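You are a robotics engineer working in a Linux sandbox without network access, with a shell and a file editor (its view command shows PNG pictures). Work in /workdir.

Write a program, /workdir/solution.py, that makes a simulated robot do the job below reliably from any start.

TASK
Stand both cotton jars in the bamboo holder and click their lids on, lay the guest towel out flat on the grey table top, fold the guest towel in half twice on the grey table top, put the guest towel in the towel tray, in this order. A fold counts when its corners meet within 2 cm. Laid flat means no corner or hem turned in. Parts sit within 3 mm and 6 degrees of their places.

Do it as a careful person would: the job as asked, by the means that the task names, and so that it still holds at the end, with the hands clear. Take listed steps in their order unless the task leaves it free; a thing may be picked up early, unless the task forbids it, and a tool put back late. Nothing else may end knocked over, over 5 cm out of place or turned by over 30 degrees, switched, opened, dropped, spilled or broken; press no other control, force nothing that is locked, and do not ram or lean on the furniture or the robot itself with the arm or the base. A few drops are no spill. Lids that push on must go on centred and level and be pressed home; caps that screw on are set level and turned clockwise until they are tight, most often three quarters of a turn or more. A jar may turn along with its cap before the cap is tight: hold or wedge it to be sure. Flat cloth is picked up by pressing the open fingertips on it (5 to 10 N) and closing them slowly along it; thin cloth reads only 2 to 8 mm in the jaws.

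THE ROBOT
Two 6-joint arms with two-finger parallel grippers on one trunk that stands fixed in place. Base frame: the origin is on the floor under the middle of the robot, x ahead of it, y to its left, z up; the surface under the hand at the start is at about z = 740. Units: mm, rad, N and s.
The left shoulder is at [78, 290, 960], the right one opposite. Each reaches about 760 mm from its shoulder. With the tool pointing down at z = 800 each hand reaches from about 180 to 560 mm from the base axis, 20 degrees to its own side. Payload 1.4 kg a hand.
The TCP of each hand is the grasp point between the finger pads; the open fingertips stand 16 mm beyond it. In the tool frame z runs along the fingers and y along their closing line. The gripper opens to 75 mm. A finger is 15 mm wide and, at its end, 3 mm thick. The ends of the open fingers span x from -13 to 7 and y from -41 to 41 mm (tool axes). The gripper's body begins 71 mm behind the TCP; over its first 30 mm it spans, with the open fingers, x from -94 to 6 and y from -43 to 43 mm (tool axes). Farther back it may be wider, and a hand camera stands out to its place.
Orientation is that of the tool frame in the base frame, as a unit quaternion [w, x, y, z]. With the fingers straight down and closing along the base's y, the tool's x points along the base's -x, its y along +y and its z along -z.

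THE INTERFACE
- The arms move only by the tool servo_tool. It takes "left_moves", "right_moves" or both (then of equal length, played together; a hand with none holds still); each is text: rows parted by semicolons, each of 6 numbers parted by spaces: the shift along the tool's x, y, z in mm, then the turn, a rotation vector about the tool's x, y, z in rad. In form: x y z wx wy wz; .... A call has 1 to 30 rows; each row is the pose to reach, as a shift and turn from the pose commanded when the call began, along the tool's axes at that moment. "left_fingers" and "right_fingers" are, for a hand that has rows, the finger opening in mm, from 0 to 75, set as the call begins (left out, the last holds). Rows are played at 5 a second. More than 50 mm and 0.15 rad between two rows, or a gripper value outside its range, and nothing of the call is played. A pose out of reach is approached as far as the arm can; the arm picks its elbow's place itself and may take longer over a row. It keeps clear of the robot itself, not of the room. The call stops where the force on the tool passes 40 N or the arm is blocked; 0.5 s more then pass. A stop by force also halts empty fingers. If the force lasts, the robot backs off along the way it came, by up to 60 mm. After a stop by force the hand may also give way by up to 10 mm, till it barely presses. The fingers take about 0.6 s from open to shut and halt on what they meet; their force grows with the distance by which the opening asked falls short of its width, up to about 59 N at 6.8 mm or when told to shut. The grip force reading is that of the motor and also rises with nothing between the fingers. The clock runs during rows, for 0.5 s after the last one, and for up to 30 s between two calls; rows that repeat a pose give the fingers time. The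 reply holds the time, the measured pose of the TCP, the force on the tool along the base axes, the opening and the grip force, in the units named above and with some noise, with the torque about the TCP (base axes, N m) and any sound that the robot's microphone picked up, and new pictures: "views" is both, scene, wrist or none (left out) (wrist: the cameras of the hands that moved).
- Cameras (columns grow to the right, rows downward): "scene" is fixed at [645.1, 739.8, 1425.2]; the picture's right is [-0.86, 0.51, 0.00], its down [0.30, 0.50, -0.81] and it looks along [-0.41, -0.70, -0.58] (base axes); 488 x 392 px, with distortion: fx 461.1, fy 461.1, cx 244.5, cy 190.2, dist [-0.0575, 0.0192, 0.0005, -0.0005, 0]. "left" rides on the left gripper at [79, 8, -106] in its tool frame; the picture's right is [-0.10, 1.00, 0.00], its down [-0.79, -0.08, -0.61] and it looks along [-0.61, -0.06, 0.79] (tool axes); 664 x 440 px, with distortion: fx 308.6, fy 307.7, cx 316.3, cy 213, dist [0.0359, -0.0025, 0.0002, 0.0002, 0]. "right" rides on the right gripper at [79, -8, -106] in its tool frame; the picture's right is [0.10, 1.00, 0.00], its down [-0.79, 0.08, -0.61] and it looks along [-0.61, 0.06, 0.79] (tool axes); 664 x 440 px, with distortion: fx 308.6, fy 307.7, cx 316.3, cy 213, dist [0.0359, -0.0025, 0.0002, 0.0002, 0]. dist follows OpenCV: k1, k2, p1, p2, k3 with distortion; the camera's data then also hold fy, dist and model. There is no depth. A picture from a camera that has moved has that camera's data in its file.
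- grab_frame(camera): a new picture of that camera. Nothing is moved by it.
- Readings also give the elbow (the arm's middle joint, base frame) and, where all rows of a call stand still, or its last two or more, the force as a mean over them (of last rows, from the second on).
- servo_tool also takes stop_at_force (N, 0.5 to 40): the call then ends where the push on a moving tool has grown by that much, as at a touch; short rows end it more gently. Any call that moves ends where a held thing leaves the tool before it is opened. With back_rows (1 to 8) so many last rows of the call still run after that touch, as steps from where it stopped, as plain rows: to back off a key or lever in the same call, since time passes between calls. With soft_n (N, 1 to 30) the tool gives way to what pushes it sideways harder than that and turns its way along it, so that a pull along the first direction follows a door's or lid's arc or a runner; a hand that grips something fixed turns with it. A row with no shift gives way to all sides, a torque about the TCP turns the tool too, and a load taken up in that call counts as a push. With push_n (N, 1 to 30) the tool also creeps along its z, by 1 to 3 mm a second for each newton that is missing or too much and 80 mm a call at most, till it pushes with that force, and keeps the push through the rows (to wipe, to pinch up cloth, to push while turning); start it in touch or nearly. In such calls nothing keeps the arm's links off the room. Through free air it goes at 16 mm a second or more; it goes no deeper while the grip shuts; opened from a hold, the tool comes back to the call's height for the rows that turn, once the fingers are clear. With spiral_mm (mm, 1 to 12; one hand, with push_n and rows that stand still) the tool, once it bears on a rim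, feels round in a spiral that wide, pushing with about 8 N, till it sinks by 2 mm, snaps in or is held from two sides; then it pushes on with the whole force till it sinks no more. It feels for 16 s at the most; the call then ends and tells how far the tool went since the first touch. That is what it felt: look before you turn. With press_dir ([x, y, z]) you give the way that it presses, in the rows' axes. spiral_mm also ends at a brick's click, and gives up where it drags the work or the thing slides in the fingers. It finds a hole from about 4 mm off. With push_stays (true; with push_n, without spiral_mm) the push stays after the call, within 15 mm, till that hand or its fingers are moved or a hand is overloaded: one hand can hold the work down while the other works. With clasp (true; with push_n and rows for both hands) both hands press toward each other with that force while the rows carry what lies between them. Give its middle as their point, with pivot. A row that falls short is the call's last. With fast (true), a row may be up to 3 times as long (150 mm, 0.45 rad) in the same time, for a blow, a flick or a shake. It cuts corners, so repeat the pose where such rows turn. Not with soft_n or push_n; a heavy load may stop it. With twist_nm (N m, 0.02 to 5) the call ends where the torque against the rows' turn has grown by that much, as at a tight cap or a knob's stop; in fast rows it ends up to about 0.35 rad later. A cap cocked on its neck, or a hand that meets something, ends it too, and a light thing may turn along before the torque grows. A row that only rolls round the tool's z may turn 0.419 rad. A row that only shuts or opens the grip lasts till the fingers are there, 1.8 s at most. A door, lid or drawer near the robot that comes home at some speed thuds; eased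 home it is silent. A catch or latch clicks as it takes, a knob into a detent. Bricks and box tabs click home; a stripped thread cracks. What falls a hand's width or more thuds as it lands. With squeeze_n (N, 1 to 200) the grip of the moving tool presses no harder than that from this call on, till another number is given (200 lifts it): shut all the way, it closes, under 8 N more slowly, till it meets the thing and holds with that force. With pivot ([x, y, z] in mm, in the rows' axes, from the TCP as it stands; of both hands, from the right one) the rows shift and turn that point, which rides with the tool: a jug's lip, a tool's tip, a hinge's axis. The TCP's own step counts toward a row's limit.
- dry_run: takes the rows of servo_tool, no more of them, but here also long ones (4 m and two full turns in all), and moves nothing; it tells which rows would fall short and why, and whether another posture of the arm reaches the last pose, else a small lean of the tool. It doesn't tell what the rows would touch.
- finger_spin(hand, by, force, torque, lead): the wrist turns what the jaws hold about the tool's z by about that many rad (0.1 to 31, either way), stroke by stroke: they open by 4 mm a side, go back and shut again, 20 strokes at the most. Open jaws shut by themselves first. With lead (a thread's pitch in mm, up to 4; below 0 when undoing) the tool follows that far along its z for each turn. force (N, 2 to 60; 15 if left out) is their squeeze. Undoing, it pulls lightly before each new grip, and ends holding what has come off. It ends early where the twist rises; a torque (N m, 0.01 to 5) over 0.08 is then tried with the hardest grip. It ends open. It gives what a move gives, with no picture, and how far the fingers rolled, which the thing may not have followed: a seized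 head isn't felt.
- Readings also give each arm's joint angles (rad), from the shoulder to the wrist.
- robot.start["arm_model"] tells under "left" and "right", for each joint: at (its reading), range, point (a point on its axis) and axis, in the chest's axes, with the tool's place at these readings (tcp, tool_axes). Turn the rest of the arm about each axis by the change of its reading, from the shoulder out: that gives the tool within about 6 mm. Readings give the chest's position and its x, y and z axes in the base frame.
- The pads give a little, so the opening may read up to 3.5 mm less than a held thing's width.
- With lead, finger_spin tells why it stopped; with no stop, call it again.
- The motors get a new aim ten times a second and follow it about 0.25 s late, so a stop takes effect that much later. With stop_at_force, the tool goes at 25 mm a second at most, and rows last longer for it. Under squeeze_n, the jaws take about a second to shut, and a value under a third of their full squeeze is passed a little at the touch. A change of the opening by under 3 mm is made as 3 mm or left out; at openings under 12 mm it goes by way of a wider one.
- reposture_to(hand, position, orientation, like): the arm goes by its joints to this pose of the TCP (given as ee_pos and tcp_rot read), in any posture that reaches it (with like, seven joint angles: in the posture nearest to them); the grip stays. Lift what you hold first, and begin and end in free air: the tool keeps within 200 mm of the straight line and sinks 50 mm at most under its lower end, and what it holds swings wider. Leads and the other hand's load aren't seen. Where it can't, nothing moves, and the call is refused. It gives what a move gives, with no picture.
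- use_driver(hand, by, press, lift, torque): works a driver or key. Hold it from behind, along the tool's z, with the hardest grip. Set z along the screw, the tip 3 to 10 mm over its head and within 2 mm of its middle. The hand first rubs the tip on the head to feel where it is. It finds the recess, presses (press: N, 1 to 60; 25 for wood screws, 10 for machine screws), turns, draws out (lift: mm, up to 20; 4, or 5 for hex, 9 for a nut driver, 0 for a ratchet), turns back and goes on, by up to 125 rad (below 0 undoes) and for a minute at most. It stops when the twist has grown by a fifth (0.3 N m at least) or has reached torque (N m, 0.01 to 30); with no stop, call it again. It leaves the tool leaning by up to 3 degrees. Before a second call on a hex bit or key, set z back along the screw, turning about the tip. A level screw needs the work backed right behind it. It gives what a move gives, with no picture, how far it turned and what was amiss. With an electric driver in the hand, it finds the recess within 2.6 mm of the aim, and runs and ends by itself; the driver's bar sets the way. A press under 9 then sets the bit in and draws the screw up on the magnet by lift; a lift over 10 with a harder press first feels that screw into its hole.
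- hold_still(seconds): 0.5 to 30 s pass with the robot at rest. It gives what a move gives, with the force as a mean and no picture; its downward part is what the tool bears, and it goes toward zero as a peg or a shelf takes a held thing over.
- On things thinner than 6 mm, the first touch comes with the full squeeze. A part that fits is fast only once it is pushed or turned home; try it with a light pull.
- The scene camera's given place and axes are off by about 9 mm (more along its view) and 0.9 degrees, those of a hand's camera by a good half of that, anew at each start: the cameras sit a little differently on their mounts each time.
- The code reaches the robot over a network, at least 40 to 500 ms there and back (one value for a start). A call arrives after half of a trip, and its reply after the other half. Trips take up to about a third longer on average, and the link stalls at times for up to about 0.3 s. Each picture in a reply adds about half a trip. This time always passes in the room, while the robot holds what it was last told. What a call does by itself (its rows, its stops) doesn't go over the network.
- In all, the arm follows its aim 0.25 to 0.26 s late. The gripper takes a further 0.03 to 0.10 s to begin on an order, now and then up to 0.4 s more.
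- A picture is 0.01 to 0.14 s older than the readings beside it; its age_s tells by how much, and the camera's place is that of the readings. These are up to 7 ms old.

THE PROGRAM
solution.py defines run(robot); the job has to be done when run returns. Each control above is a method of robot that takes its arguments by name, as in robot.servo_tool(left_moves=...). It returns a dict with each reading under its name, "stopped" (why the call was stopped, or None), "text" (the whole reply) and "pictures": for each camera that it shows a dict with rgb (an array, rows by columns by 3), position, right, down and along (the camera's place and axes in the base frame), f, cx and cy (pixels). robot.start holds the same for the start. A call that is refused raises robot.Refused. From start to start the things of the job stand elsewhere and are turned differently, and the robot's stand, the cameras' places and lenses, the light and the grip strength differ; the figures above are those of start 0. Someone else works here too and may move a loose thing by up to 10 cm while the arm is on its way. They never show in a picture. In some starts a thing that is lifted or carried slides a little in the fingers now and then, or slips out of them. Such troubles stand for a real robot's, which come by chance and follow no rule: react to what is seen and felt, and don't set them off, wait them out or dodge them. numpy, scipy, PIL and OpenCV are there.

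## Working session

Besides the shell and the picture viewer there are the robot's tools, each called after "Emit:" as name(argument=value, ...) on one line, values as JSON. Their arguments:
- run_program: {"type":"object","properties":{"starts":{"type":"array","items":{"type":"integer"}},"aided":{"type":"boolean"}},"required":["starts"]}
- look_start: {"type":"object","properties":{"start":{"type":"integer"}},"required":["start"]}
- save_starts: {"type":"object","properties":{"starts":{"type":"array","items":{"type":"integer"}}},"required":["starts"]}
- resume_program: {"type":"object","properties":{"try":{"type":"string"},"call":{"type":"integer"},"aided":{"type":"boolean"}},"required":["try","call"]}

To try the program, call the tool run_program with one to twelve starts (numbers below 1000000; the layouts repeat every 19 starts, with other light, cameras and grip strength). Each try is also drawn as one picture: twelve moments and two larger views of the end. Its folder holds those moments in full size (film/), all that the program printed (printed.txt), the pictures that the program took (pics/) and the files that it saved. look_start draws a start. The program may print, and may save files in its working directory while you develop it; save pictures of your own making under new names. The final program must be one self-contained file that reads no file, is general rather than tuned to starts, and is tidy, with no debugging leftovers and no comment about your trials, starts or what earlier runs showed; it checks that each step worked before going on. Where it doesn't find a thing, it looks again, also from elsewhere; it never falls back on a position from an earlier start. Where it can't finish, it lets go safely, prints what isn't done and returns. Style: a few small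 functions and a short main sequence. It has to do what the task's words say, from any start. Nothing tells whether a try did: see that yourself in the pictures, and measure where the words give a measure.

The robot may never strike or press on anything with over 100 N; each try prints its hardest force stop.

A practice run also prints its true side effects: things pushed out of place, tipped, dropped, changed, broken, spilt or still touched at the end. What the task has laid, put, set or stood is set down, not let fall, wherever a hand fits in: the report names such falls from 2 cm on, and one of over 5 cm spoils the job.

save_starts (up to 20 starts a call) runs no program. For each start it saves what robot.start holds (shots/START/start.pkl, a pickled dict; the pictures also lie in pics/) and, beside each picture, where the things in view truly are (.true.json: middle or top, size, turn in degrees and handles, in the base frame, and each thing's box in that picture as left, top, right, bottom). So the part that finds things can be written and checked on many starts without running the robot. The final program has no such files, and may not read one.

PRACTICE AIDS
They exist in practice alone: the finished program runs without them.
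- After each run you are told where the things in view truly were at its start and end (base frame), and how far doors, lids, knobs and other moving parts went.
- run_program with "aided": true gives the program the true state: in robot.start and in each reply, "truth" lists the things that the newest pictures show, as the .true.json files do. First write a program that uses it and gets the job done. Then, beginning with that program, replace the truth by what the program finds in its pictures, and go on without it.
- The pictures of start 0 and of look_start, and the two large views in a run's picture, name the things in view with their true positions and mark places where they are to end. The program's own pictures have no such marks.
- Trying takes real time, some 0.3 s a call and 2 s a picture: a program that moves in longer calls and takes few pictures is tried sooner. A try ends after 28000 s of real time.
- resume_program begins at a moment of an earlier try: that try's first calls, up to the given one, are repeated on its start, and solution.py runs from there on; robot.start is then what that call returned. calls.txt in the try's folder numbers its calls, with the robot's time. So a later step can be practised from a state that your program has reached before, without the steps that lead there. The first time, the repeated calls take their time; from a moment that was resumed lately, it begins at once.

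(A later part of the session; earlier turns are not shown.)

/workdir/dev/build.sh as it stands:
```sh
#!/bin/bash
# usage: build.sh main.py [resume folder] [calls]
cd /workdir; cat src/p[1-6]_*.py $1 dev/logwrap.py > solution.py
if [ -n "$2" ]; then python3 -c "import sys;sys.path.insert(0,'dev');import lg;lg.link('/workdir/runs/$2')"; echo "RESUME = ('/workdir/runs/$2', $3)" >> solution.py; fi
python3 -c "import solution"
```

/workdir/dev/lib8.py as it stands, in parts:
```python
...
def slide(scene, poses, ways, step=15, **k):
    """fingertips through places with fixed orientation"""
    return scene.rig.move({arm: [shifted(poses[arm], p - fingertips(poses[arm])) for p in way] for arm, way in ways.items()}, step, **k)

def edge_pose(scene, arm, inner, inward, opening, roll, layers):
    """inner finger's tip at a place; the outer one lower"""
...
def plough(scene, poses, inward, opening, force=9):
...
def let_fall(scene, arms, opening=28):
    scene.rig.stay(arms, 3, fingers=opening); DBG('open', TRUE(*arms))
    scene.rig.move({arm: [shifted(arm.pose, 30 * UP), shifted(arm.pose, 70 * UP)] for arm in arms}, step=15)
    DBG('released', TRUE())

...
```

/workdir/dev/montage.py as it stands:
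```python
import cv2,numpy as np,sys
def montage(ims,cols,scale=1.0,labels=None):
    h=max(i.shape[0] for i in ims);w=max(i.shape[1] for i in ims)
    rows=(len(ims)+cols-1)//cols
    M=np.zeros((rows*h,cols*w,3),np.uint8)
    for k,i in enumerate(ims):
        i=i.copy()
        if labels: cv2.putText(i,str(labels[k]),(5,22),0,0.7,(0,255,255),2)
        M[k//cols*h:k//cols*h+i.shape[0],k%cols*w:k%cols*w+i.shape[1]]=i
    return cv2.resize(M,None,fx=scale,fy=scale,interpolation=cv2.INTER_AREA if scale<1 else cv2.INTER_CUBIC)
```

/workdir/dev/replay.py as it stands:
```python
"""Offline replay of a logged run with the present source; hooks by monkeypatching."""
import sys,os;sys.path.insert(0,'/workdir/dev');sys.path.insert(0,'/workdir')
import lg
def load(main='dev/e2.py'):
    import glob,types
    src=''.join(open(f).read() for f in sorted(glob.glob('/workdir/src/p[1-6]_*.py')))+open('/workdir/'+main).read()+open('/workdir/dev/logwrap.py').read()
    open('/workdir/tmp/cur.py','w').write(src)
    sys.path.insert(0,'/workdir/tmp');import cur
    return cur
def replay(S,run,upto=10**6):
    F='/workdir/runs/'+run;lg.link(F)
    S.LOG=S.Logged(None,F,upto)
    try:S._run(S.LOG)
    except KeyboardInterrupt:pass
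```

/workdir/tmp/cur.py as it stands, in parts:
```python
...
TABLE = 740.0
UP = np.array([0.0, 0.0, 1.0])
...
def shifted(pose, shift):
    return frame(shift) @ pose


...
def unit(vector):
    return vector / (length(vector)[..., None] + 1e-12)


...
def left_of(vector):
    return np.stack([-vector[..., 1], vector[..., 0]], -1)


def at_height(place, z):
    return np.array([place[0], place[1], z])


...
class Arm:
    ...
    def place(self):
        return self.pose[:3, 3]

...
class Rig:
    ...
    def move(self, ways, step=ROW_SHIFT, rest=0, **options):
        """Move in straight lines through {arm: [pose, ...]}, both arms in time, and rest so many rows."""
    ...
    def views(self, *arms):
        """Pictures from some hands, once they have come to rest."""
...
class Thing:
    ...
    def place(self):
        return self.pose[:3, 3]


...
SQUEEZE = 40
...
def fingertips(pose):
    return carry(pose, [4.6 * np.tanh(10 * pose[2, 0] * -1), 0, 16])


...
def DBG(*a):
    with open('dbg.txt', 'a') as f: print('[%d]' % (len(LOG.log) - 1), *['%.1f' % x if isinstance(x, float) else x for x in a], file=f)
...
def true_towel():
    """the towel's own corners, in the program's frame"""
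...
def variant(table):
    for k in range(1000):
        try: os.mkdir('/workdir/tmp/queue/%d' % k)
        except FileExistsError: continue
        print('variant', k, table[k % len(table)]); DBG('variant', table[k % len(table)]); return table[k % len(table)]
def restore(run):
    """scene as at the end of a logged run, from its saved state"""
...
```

View /workdir/tmp/v.png

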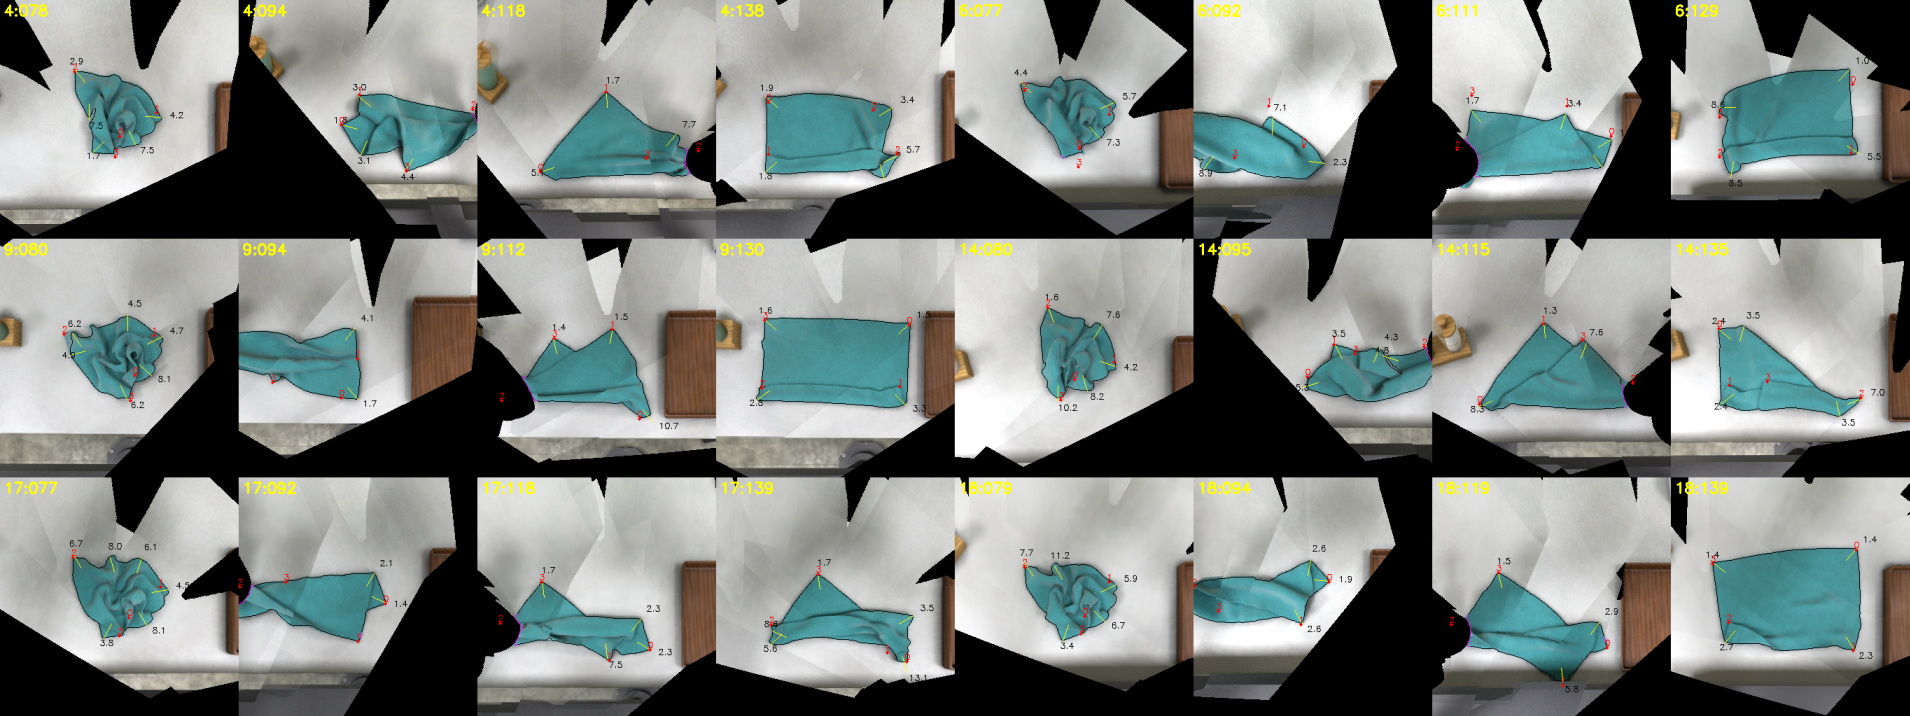

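```bash
cd /workdir; for r in runs/019_* runs/018_start{2,4,7} runs/034* runs/028*; do tail -1 $r/printed.txt; done; which gcc cc g++; python3 -c "import mujoco" ; sed -n 1,60p runs/019_start4/calls.txt | cut -c1-90 | tail -5; tail -3 runs/019_start4/calls.txt | cut -c1-100; grep -n "^73 \|^ *73" runs/019_start4/calls.txt | cut -c1-100; python3 - <<'E'
import cv2,glob,numpy as np
F=sorted(glob.glob('/workdir/runs/028_start9/pics/*[lt].png'));print(F[-6:])
a=cv2.imread('/workdir/runs/034_start9/end.png');b=cv2.imread(F[-1]);c=cv2.imread(F[-2])
cv2.imwrite('/workdir/tmp/v.png',np.hstack([a,b,c]))
E
```

```text
calls 136 clock 314.8 real 546
calls 140 clock 367.3 real 625
calls 140 clock 359.9 real 631
calls 139 clock 311.3 real 558
calls 130 clock 313.3 real 526
calls 131 clock 316.2 real 529
calls 107 clock 236.4 real 276
calls 77 clock 176.9 real 235
calls 91 clock 243.6 real 302
calls 16 clock 535.4 real 56
calls 61 clock 549.2 real 229
56 140.9 s servo_tool
57 142.5 s servo_tool
58 144.3 s servo_tool
59 145.1 s servo_tool
60 148.3 s servo_tool
136 308.0 s servo_tool
137 310.4 s servo_tool
138 311.3 s servo_tool
73:73 174.1 s servo_tool
['/workdir/runs/028_start9/pics/268_right.png', '/workdir/runs/028_start9/pics/270_right.png', '/workdir/runs/028_start9/pics/276_right.png', '/workdir/runs/028_start9/pics/290_left.png', '/workdir/runs/028_start9/pics/292_left.png', '/workdir/runs/028_start9/pics/294_left.png']which: no gcc in (/usr/local/sbin:/usr/local/bin:/usr/sbin:/usr/bin:/sbin:/bin)
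which: no cc in (/usr/local/sbin:/usr/local/bin:/usr/sbin:/usr/bin:/sbin:/bin)
which: no g++ in (/usr/local/sbin:/usr/local/bin:/usr/sbin:/usr/bin:/sbin:/bin)
```

View /workdir/tmp/v.png

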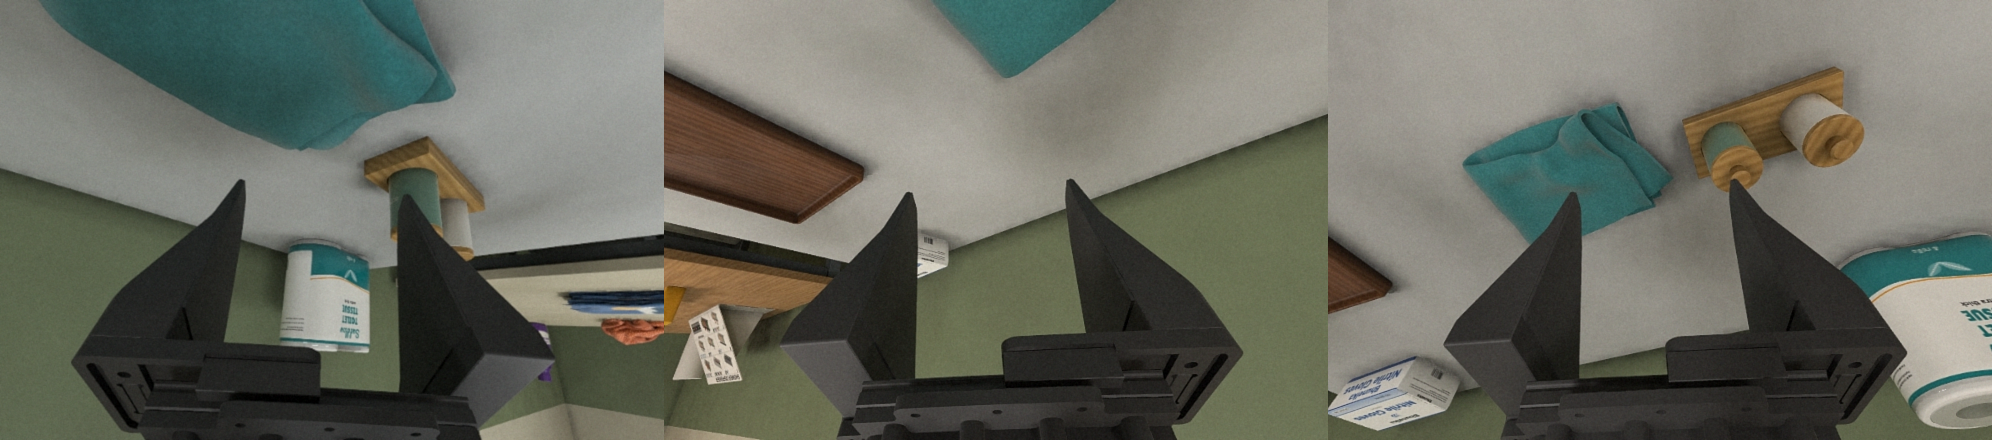

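```bash
cd /tmp; python3 -c "import mujoco; print(mujoco.__version__)"; python3 -m pip list 2>/dev/null | head -60
```

```text
3.10.0
```

```bash
cd /workdir; cat tmp/t13.py; grep -n "variant\|pressed\|closed\|lifted\|released\|open\|^\[[0-9]*\] 1 \|0.5 " runs/028_start9/dbg.txt | cut -c1-200 | head -24
```

```text
import sys,json,glob,pickle,time;sys.path.insert(0,'/workdir/dev')
import replay,numpy as np,cv2
S=replay.load();S.DBG=lambda*a:print(*a,end=' ')
from montage import montage
NAME={'bamboo holder':'holder','towel tray':'tray','grey table top':'table'}
def layout(s):
    T={}
    for f in glob.glob(f'/workdir/shots/{s}/pics/*.true.json')+glob.glob(f'/workdir/shots/{s+19}/pics/*.true.json'):
        for t in json.load(open(f))['things']:
            c=t.get('centre',t.get('top'))
            if t['name'] in NAME: T[NAME[t['name']]]=S.Thing(NAME[t['name']],S.frame([c[0],c[1],740],S.about_z(np.radians(t['yaw']))))
            if t['name']=='guest towel':tw=np.array(t['own_corners'])
    class R: start=pickle.load(open(f'/workdir/shots/{s}/start.pkl','rb'))
    sc=S.Scene(S.Rig(R));sc.things=list(T.values())
    if not sc.all('tray'): sc.things.append(S.Thing('tray',sc.one('table').pose@S.frame([375,-150,0])))
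    far=max(S.pockets(sc),key=lambda p:S.reach_to(sc,p));a=min(sc.rig.arms,key=lambda a:a.distance(far))
    if a.distance(far)>665: sc.one('holder').pose=S.shifted(sc.one('holder').pose,S.at_height(-S.toward(a.bearing(far))*(a.distance(far)-655),0))
    for p in S.pockets(sc): sc.things+=[S.Thing('green jar',S.frame(p)),S.Thing('lid',S.frame(p+[0,0,64]))]
    return sc,tw
if __name__=='__main__':
  ims=[]
  for s in range(19):
    sc,tw=layout(s);t0=time.time();print(s,end=' ')
    im=np.full((300,400,3),255,np.uint8);px=lambda p:np.stack([200-np.asarray(p)[...,1]/4,260-np.asarray(p)[...,0]/4],-1).round().astype(np.int32)
    for t in sc.things:
        z=S.KINDS[t.kind].size
        if len(z)==2: cv2.polylines(im,[px(S.carry(t.pose,np.array([[1,1,0],[1,-1,0],[-1,-1,0],[-1,1,0]])*[z[0]/2,z[1]/2,0]))],True,(0,0,0))
    cv2.rectangle(im,px([168,437]).tolist(),px([-68,-437]).tolist(),(150,150,150))
    for a in sc.rig.arms: cv2.circle(im,px(a.foot).tolist(),660//4,(255,200,200))
    for k,p in enumerate(tw):cv2.circle(im,px(p).tolist(),2,(0,0,255) if k==2 else (0,160,0),-1)
    try:
        st=S.find_station(sc);cv2.polylines(im,[px(S.station_points(st,np.array([1,1,-1,-1])*210,np.array([1,-1,-1,1])*150))],True,(160,160,0),2)
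    except S.Failed as e:print(e,end='')
    print('%.1fs'%(time.time()-t0));ims.append(im)
  cv2.imwrite('tmp/v.png',montage(ims,5,0.8,[str(i) for i in range(19)]))
5:[18] pressed [0.2 1.  3.1] fz 12.3 [-1.4  1.1  3.5] fz 14.3 [[575,-258,743],[287,-242,743],[281,170,743],[576,159,745]] 0.97
6:[19] closed tilt 5 [26.5  3.1  3.6] fz 9.7 op 4.3 tilt 5 [24.3 -0.9  3.9] fz 12.1 op 3.8 [[575,-257,746],[319,-237,743],[317,170,743],[571,160,745]] 0.92
7:[20] lifted [3.8, 2.9] [[574,-257,745],[315,-234,760],[314,166,760],[571,160,745]] 0.95 l[314,161,762] r[318,-234,761]
9:[27] 1 [[578,-256,747],[541,-248,759],[540,150,759],[572,160,745]] 0.49 l[541,147,760] r[542,-248,760]
10:[28] open [[578,-256,747],[538,-250,780],[530,141,765],[572,160,745]] 0.51 l[542,147,759] r[542,-248,760]
11:[30] released [[578,-256,747],[564,-256,761],[583,148,753],[572,160,745]] 0.51
14:[40] pressed [ 0.2 -3.2  3.5] fz 10.6 [[578,-256,747],[564,-256,761],[583,148,753],[572,160,745]] 0.51
15:[41] closed tilt 7 [-1.7 29.3  4.7] fz 9.3 op 8.1 [[548,-249,752],[555,-230,763],[582,141,753],[571,154,745]] 0.48
16:[42] lifted [5.5] [[553,-247,765],[556,-232,775],[582,141,753],[571,154,745]] 0.48 r[512,-215,760]
18:[50] 1 [[544,92,796],[536,96,800],[579,143,752],[568,155,745]] 0.26 r[494,114,765]
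19:[51] open [[558,113,789],[542,109,812],[579,143,753],[568,155,745]] 0.27 r[494,113,766]
20:[53] released [[562,143,767],[544,179,750],[579,143,749],[568,155,745]] 0.28
```

```bash
cd /workdir; sed -n 225,342p src/p5_jars.py
```

```text
    if kind != "lid":
        return scene.one("holder"), pockets(scene)[index], HOLDER_TOP - POCKET_FLOOR
    jar = seated(scene, JARS, index)[0]
    return jar, jar.place + UP * (JAR_HEIGHT - LID_PLUG), LID_PLUG


def bring_home(scene, plan, index):
    """Bring the held thing into its seat, measuring that on the way; tell whether it got there."""
    rig, arm, thing, holder, searched = scene.rig, plan.arm, plan.thing, scene.one("holder"), False
    for _ in range(5):
        support, place, _ = seat(scene, thing.kind, index)
        cost, yaw = best_yaw(scene, arm, thing, place, plan.tilt, JAWS[thing.kind].leaving)
        if cost == np.inf:
            break
        plan, before = plan._replace(put_yaw=yaw), support.pose
        view, slid = hover(scene, plan, place)
        if slid > LONG_SLIDE:
            break
        off = scene.refind(view, support)
        DBG("support", support.kind, off, support.place)
        if not searched and (off is None or off > 10 and support is not holder):
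            support.pose, searched = before, True
            scene.search(holder)
        elif off is None or off <= 10:
            rig.heard, searched = "", False
            done = lower(scene, plan, *seat(scene, thing.kind, index)[1:]) and (thing.kind != "lid" or click(rig, arm))
            scene.moved(holder, holder.pose)
            if done:
                return True
            rig.move({arm: [shifted(arm.pose, 25 * UP)]}, step=10)
    return False


def put_aside(scene, plan, places):
    """Set the held thing down on the table, at the first of some places that the hand gets to."""
    for place in places:
        cost, yaw = best_yaw(scene, plan.arm, plan.thing, place, plan.tilt, JAWS[plan.thing.kind].leaving)
        if cost < np.inf:
            plan = plan._replace(put_yaw=yaw)
            hover(scene, plan, place)
            if not lower(scene, plan, place, 0):
                lower(scene, plan, place, 0)
            return let_go(scene, plan.arm, plan.thing, place)
    raise Failed("there is no place to put the %s down" % plan.thing.kind)


def draw_holder(scene, arm):
    """If a pocket is beyond easy reach, draw the holder nearer by the jar that a hand holds in it."""
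    holder, far = scene.one("holder"), max(pockets(scene), key=lambda p: reach_to(scene, p))
    if reach_to(scene, far) <= EASY_REACH + 10:
        return
    outline = carry(holder.pose, np.vstack([ring(36, 0, x) for x in (-50, 0, 50)]))
    pulls = [at_height(-toward(one.bearing(far) + aside) * (one.distance(far) - EASY_REACH) / np.cos(aside), 0)
             for one in scene.rig.arms for aside in (0, 0.35, -0.35, 0.7, -0.7)]
    pulls = [pull for pull in pulls if arm.slack(shifted(arm.pose, pull)) > 0] or [np.zeros(3)]
    others = scene.all("towel", "holder") + [jar for jar in scene.all(*JARS) if jar.seat is not None]
    pull = max(pulls, key=lambda pull: min(25, scene.gap(outline + pull, others)) - 0.1 * length(pull))
    DBG("pull", pull)
    scene.rig.move({arm: [shifted(arm.pose, pull + 2 * UP)]}, step=6)
    scene.moved(holder, shifted(holder.pose, pull))


def fill_pocket(scene, kinds, empty):
    """Carry the handiest loose jar or lid to an empty seat, or else to a place from which that is easier."""
    index = next((k for k in empty if reach_to(scene, pockets(scene)[k]) < EASY_REACH + 40), empty[-1])
    place = seat(scene, kinds[0], index)[1]
    loose = seated(scene, kinds, None)
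    plan = min((plan_carry(scene, thing, thing.place, place) for thing in loose), key=by_first)
    if plan.cost > 3:
        cost, aside, relay = min((plan_relay(scene, thing, place) for thing in loose), key=by_first)
        if cost < plan.cost:
            DBG("RELAY", relay.thing.kind, relay.arm.name, np.degrees(relay[3:]), aside)
            take(scene, relay)
            return put_aside(scene, relay, [aside] + free_places(scene, aside, 20))
    if plan.cost == np.inf:
        raise Failed("no hand can bring a %s to the holder" % loose[0].kind)
    DBG("PLAN", plan.thing.kind, plan.arm.name, np.degrees(plan[3:]), plan.cost)
    take(scene, plan)
    home = bring_home(scene, plan, index)
    if home and kinds == JARS:
        draw_holder(scene, plan.arm)
        if index != empty[0]:
            scene.rig.move({plan.arm: [shifted(plan.arm.pose, 30 * UP)]}, step=8)
            index = next((k for k in empty if bring_home(scene, plan, k)), None)
    if not home or index is None:
        return put_aside(scene, plan, free_places(scene, plan.thing.place, 40))
    let_go(scene, plan.arm, plan.thing, seat(scene, plan.thing.kind, index)[1])
    plan.thing.seat = index
    confirm(scene, plan.arm, plan.thing)


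def confirm(scene, arm, thing):
    """See that a jar or lid sits in its seat; if not, it counts as loose again."""
    view, holder = scene.rig.views(arm)[0], scene.one("holder")
    DBG("holder", scene.refind(view, holder))
    for again in (False, True):
        if again:
            view = scene.search(holder)
        pose = scene.measure(view, thing)
        DBG("confirm", pose is not None and pose[:3, 3] - thing.place)
        if pose is not None and length(pose[:3, 3] - thing.place) < 6:
            return
    thing.pose, thing.seat = frame(at_height(thing.place, TABLE)), None
    raise Lost(thing)


def fill_holder(scene, kinds):
    """Give each pocket its jar, or each jar its lid, the farther one first."""
    for _ in range(12):
        empty = [k for k in (0, 1) if not seated(scene, kinds, k)]
        if not empty:
            return
        try:
            fill_pocket(scene, kinds, sorted(empty, key=lambda k: -reach_to(scene, pockets(scene)[k])))
        except Lost as lost:
            DBG("lost")
            scene.search(lost.args[0], lost.args[1:])
    raise Failed("a %s would not go into its place" % kinds[0])
```

```bash
cd /workdir; cat > dev/e15.py <<'E'

def run(robot):
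    global SQUEEZE
    rig, scene = restore('028_start9')
    arms = rig.arms; left, right = arms; SQUEEZE = 40
    for d, op, roll, f in variant([[(14,32,.08,9), (19,37,.08,9), (24,42,.08,9), (29,47,.08,9), (19,37,.25,9), (24,42,.25,9), (29,47,.25,9), (24,42,.08,18), (19,37,.08,18)]]):
        T = true_towel()[0][:, :2]; T = T[np.argsort(T[:, 0])][:2]; T = T[np.argsort(-T[:, 1])]
        u = unit(T[1] - T[0]); n = left_of(u)
        G = {left: T[0] + 12 * u + d * n, right: T[1] - 12 * u + d * n}
        poses = {arm: edge_pose(scene, arm, G[arm], n, op, roll, 1) for arm in arms}
        rig.move({arm: [shifted(p, 30 * UP)] for arm, p in poses.items()}, fingers=op) if abs(left.place[0] - poses[left][0, 3]) < 70 and abs(right.place[0] - poses[right][0, 3]) < 70 else None
        N = len(open('dbg.txt').readlines())
        plough(scene, poses, n, op, f)
        slide(scene, poses, {a: [at_height(G[a], TABLE + 70)] for a in arms})
        T2 = true_towel()[0]; T2 = T2[np.argsort(T2[:, 0])][:2]; T2 = T2[np.argsort(-T2[:, 1])]
        DBG('RESULT', (d, op, roll, f), *['op %.1f rel %s' % (a.opening, t - fingertips(a.pose)) for a, t in zip(arms, T2)])
        cv2.imwrite('g_%03d.png' % len(LOG.log), rig.views(right)[0].picture['rgb'][100:260, 230:410, ::-1])
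        slide(scene, poses, {a: [at_height(G[a] - 12 * n, TABLE + 30), at_height(G[a] - 14 * n, TABLE + 10)] for a in arms})
        let_fall(scene, arms, 30)
        rig.views(right)
E
cat dev/lib8.py dev/e15.py > tmp/m.py; dev/build.sh tmp/m.py; python3 dev/mock.py 028_start9 17
```

```text
variant 3 [(14, 32, 0.08, 9), (19, 37, 0.08, 9), (24, 42, 0.08, 9), (29, 47, 0.08, 9), (19, 37, 0.25, 9), (24, 42, 0.25, 9), (29, 47, 0.25, 9), (24, 42, 0.08, 18), (19, 37, 0.08, 18)]
calls 109 clock 475.1 real 2
```

Emit:
resume_program(try="028_start9", call=205, aided=true)

```text
start 9: the program ran to its end; ended at 540 s after 48 calls; force stops 0; side effects: none; picture: runs/035_start9/film.png
truly, at the start (base frame, mm): bamboo holder middle [525.0, 292.0, 750.0], turned -91.0 degrees; cotton bud jar middle [339.0, 170.0, 775.0], turned 154.0 degrees; cotton pad jar middle [630.0, 260.0, 775.0], turned 59.0 degrees; bamboo lid middle [412.0, 359.0, 754.0], turned -68.0 degrees; bamboo lid middle [436.0, 237.0, 754.0], turned -45.0 degrees; guest towel middle [453.0, -78.0, 759.0], its own corners [[406.0, -113.0, 743.0], [519.0, -169.0, 743.0], [523.0, 89.0, 743.0], [333.0, -101.0, 762.0]], 35% lying open; grey table top top [588.0, -50.0, 740.0], turned -90.0 degrees; tray top [438.0, -425.0, 746.0], turned -90.0 degrees
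truly, at the end (base frame, mm): bamboo holder middle [524.0, 292.0, 750.0], turned -92.0 degrees; cotton bud jar middle [524.0, 334.0, 783.0], turned -177.0 degrees; cotton pad jar middle [521.0, 249.0, 783.0], turned 55.0 degrees; bamboo lid middle [521.0, 249.0, 826.0], turned -84.0 degrees; bamboo lid middle [524.0, 334.0, 826.0], turned -32.0 degrees; guest towel middle [398.0, -40.0, 743.0], its own corners [[534.0, -254.0, 746.0], [244.0, -236.0, 752.0], [258.0, 172.0, 745.0], [549.0, 164.0, 745.0]], 100% lying open; grey table top top [588.0, -50.0, 740.0], turned -90.0 degrees; tray top [438.0, -425.0, 746.0], turned -90.0 degrees; towel tray middle [438.0, -425.0, 752.0], turned -90.0 degrees
variant 0 [(14, 32, 0.08, 9), (19, 37, 0.08, 9), (24, 42, 0.08, 9), (29, 47, 0.08, 9), (19, 37, 0.25, 9), (24, 42, 0.25, 9), (29, 47, 0.25, 9), (24, 42, 0.08, 18), (19, 37, 0.08, 18)]
TypeError("'NoneType' object is not subscriptable") []
calls 49 clock 540.2 real 162
```

```bash
cd /workdir; R=$(ls -d runs/* | tail -1); echo $R; grep "RESULT\|released" $R/dbg.txt | cut -c1-150; cat $R/err.txt; python3 - <<E
import cv2,glob,numpy as np
cv2.imwrite('tmp/v.png',np.hstack([cv2.imread(f) for f in sorted(glob.glob('$R/g_*.png'))]))
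E
```

```text
runs/035_start9
[7] RESULT (14, 32, 0.08, 9) op 2.0 rel [-2.8 11.5 -6.1] op 0.0 rel [-23.6  -1.3 -59.9]
[11] released [[568,-248,745],[275,-231,749],[274,171,743],[562,166,745]] 0.97
[19] RESULT (19, 37, 0.08, 9) op 2.3 rel [ 0.3  9.7 -2.4] op 2.6 rel [-1.9 -8.7 10.3]
[23] released [[557,-250,746],[266,-236,754],[265,173,745],[556,167,745]] 1.0
[31] RESULT (24, 42, 0.08, 9) op 2.6 rel [-0.2 11.9 14.7] op 2.6 rel [-2.  -9.7 16.8]
[35] released [[548,-250,746],[256,-238,754],[256,172,748],[551,166,745]] 1.0
[43] RESULT (29, 47, 0.08, 9) op 2.6 rel [ 0.3 10.7  0.2] op 2.6 rel [-2.2 -1.5 22.5]
[47] released [[528,-256,746],[238,-236,752],[254,171,745],[545,162,745]] 1.0
Traceback (most recent call last):
  File "solution.py", line 1668, in run
    try: _run(LOG)
         ~~~~^^^^^
  File "solution.py", line 1620, in run
    rig.move({arm: [shifted(p, 30 * UP)] for arm, p in poses.items()}, fingers=op) if abs(left.place[0] - poses[left][0, 3]) < 70 and abs(right.place[0] - poses[right][0, 3]) < 70 else None
                                                                                                                                                           ~~~~~~~~~~~~^^^^^^
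TypeError: 'NoneType' object is not subscriptable
```

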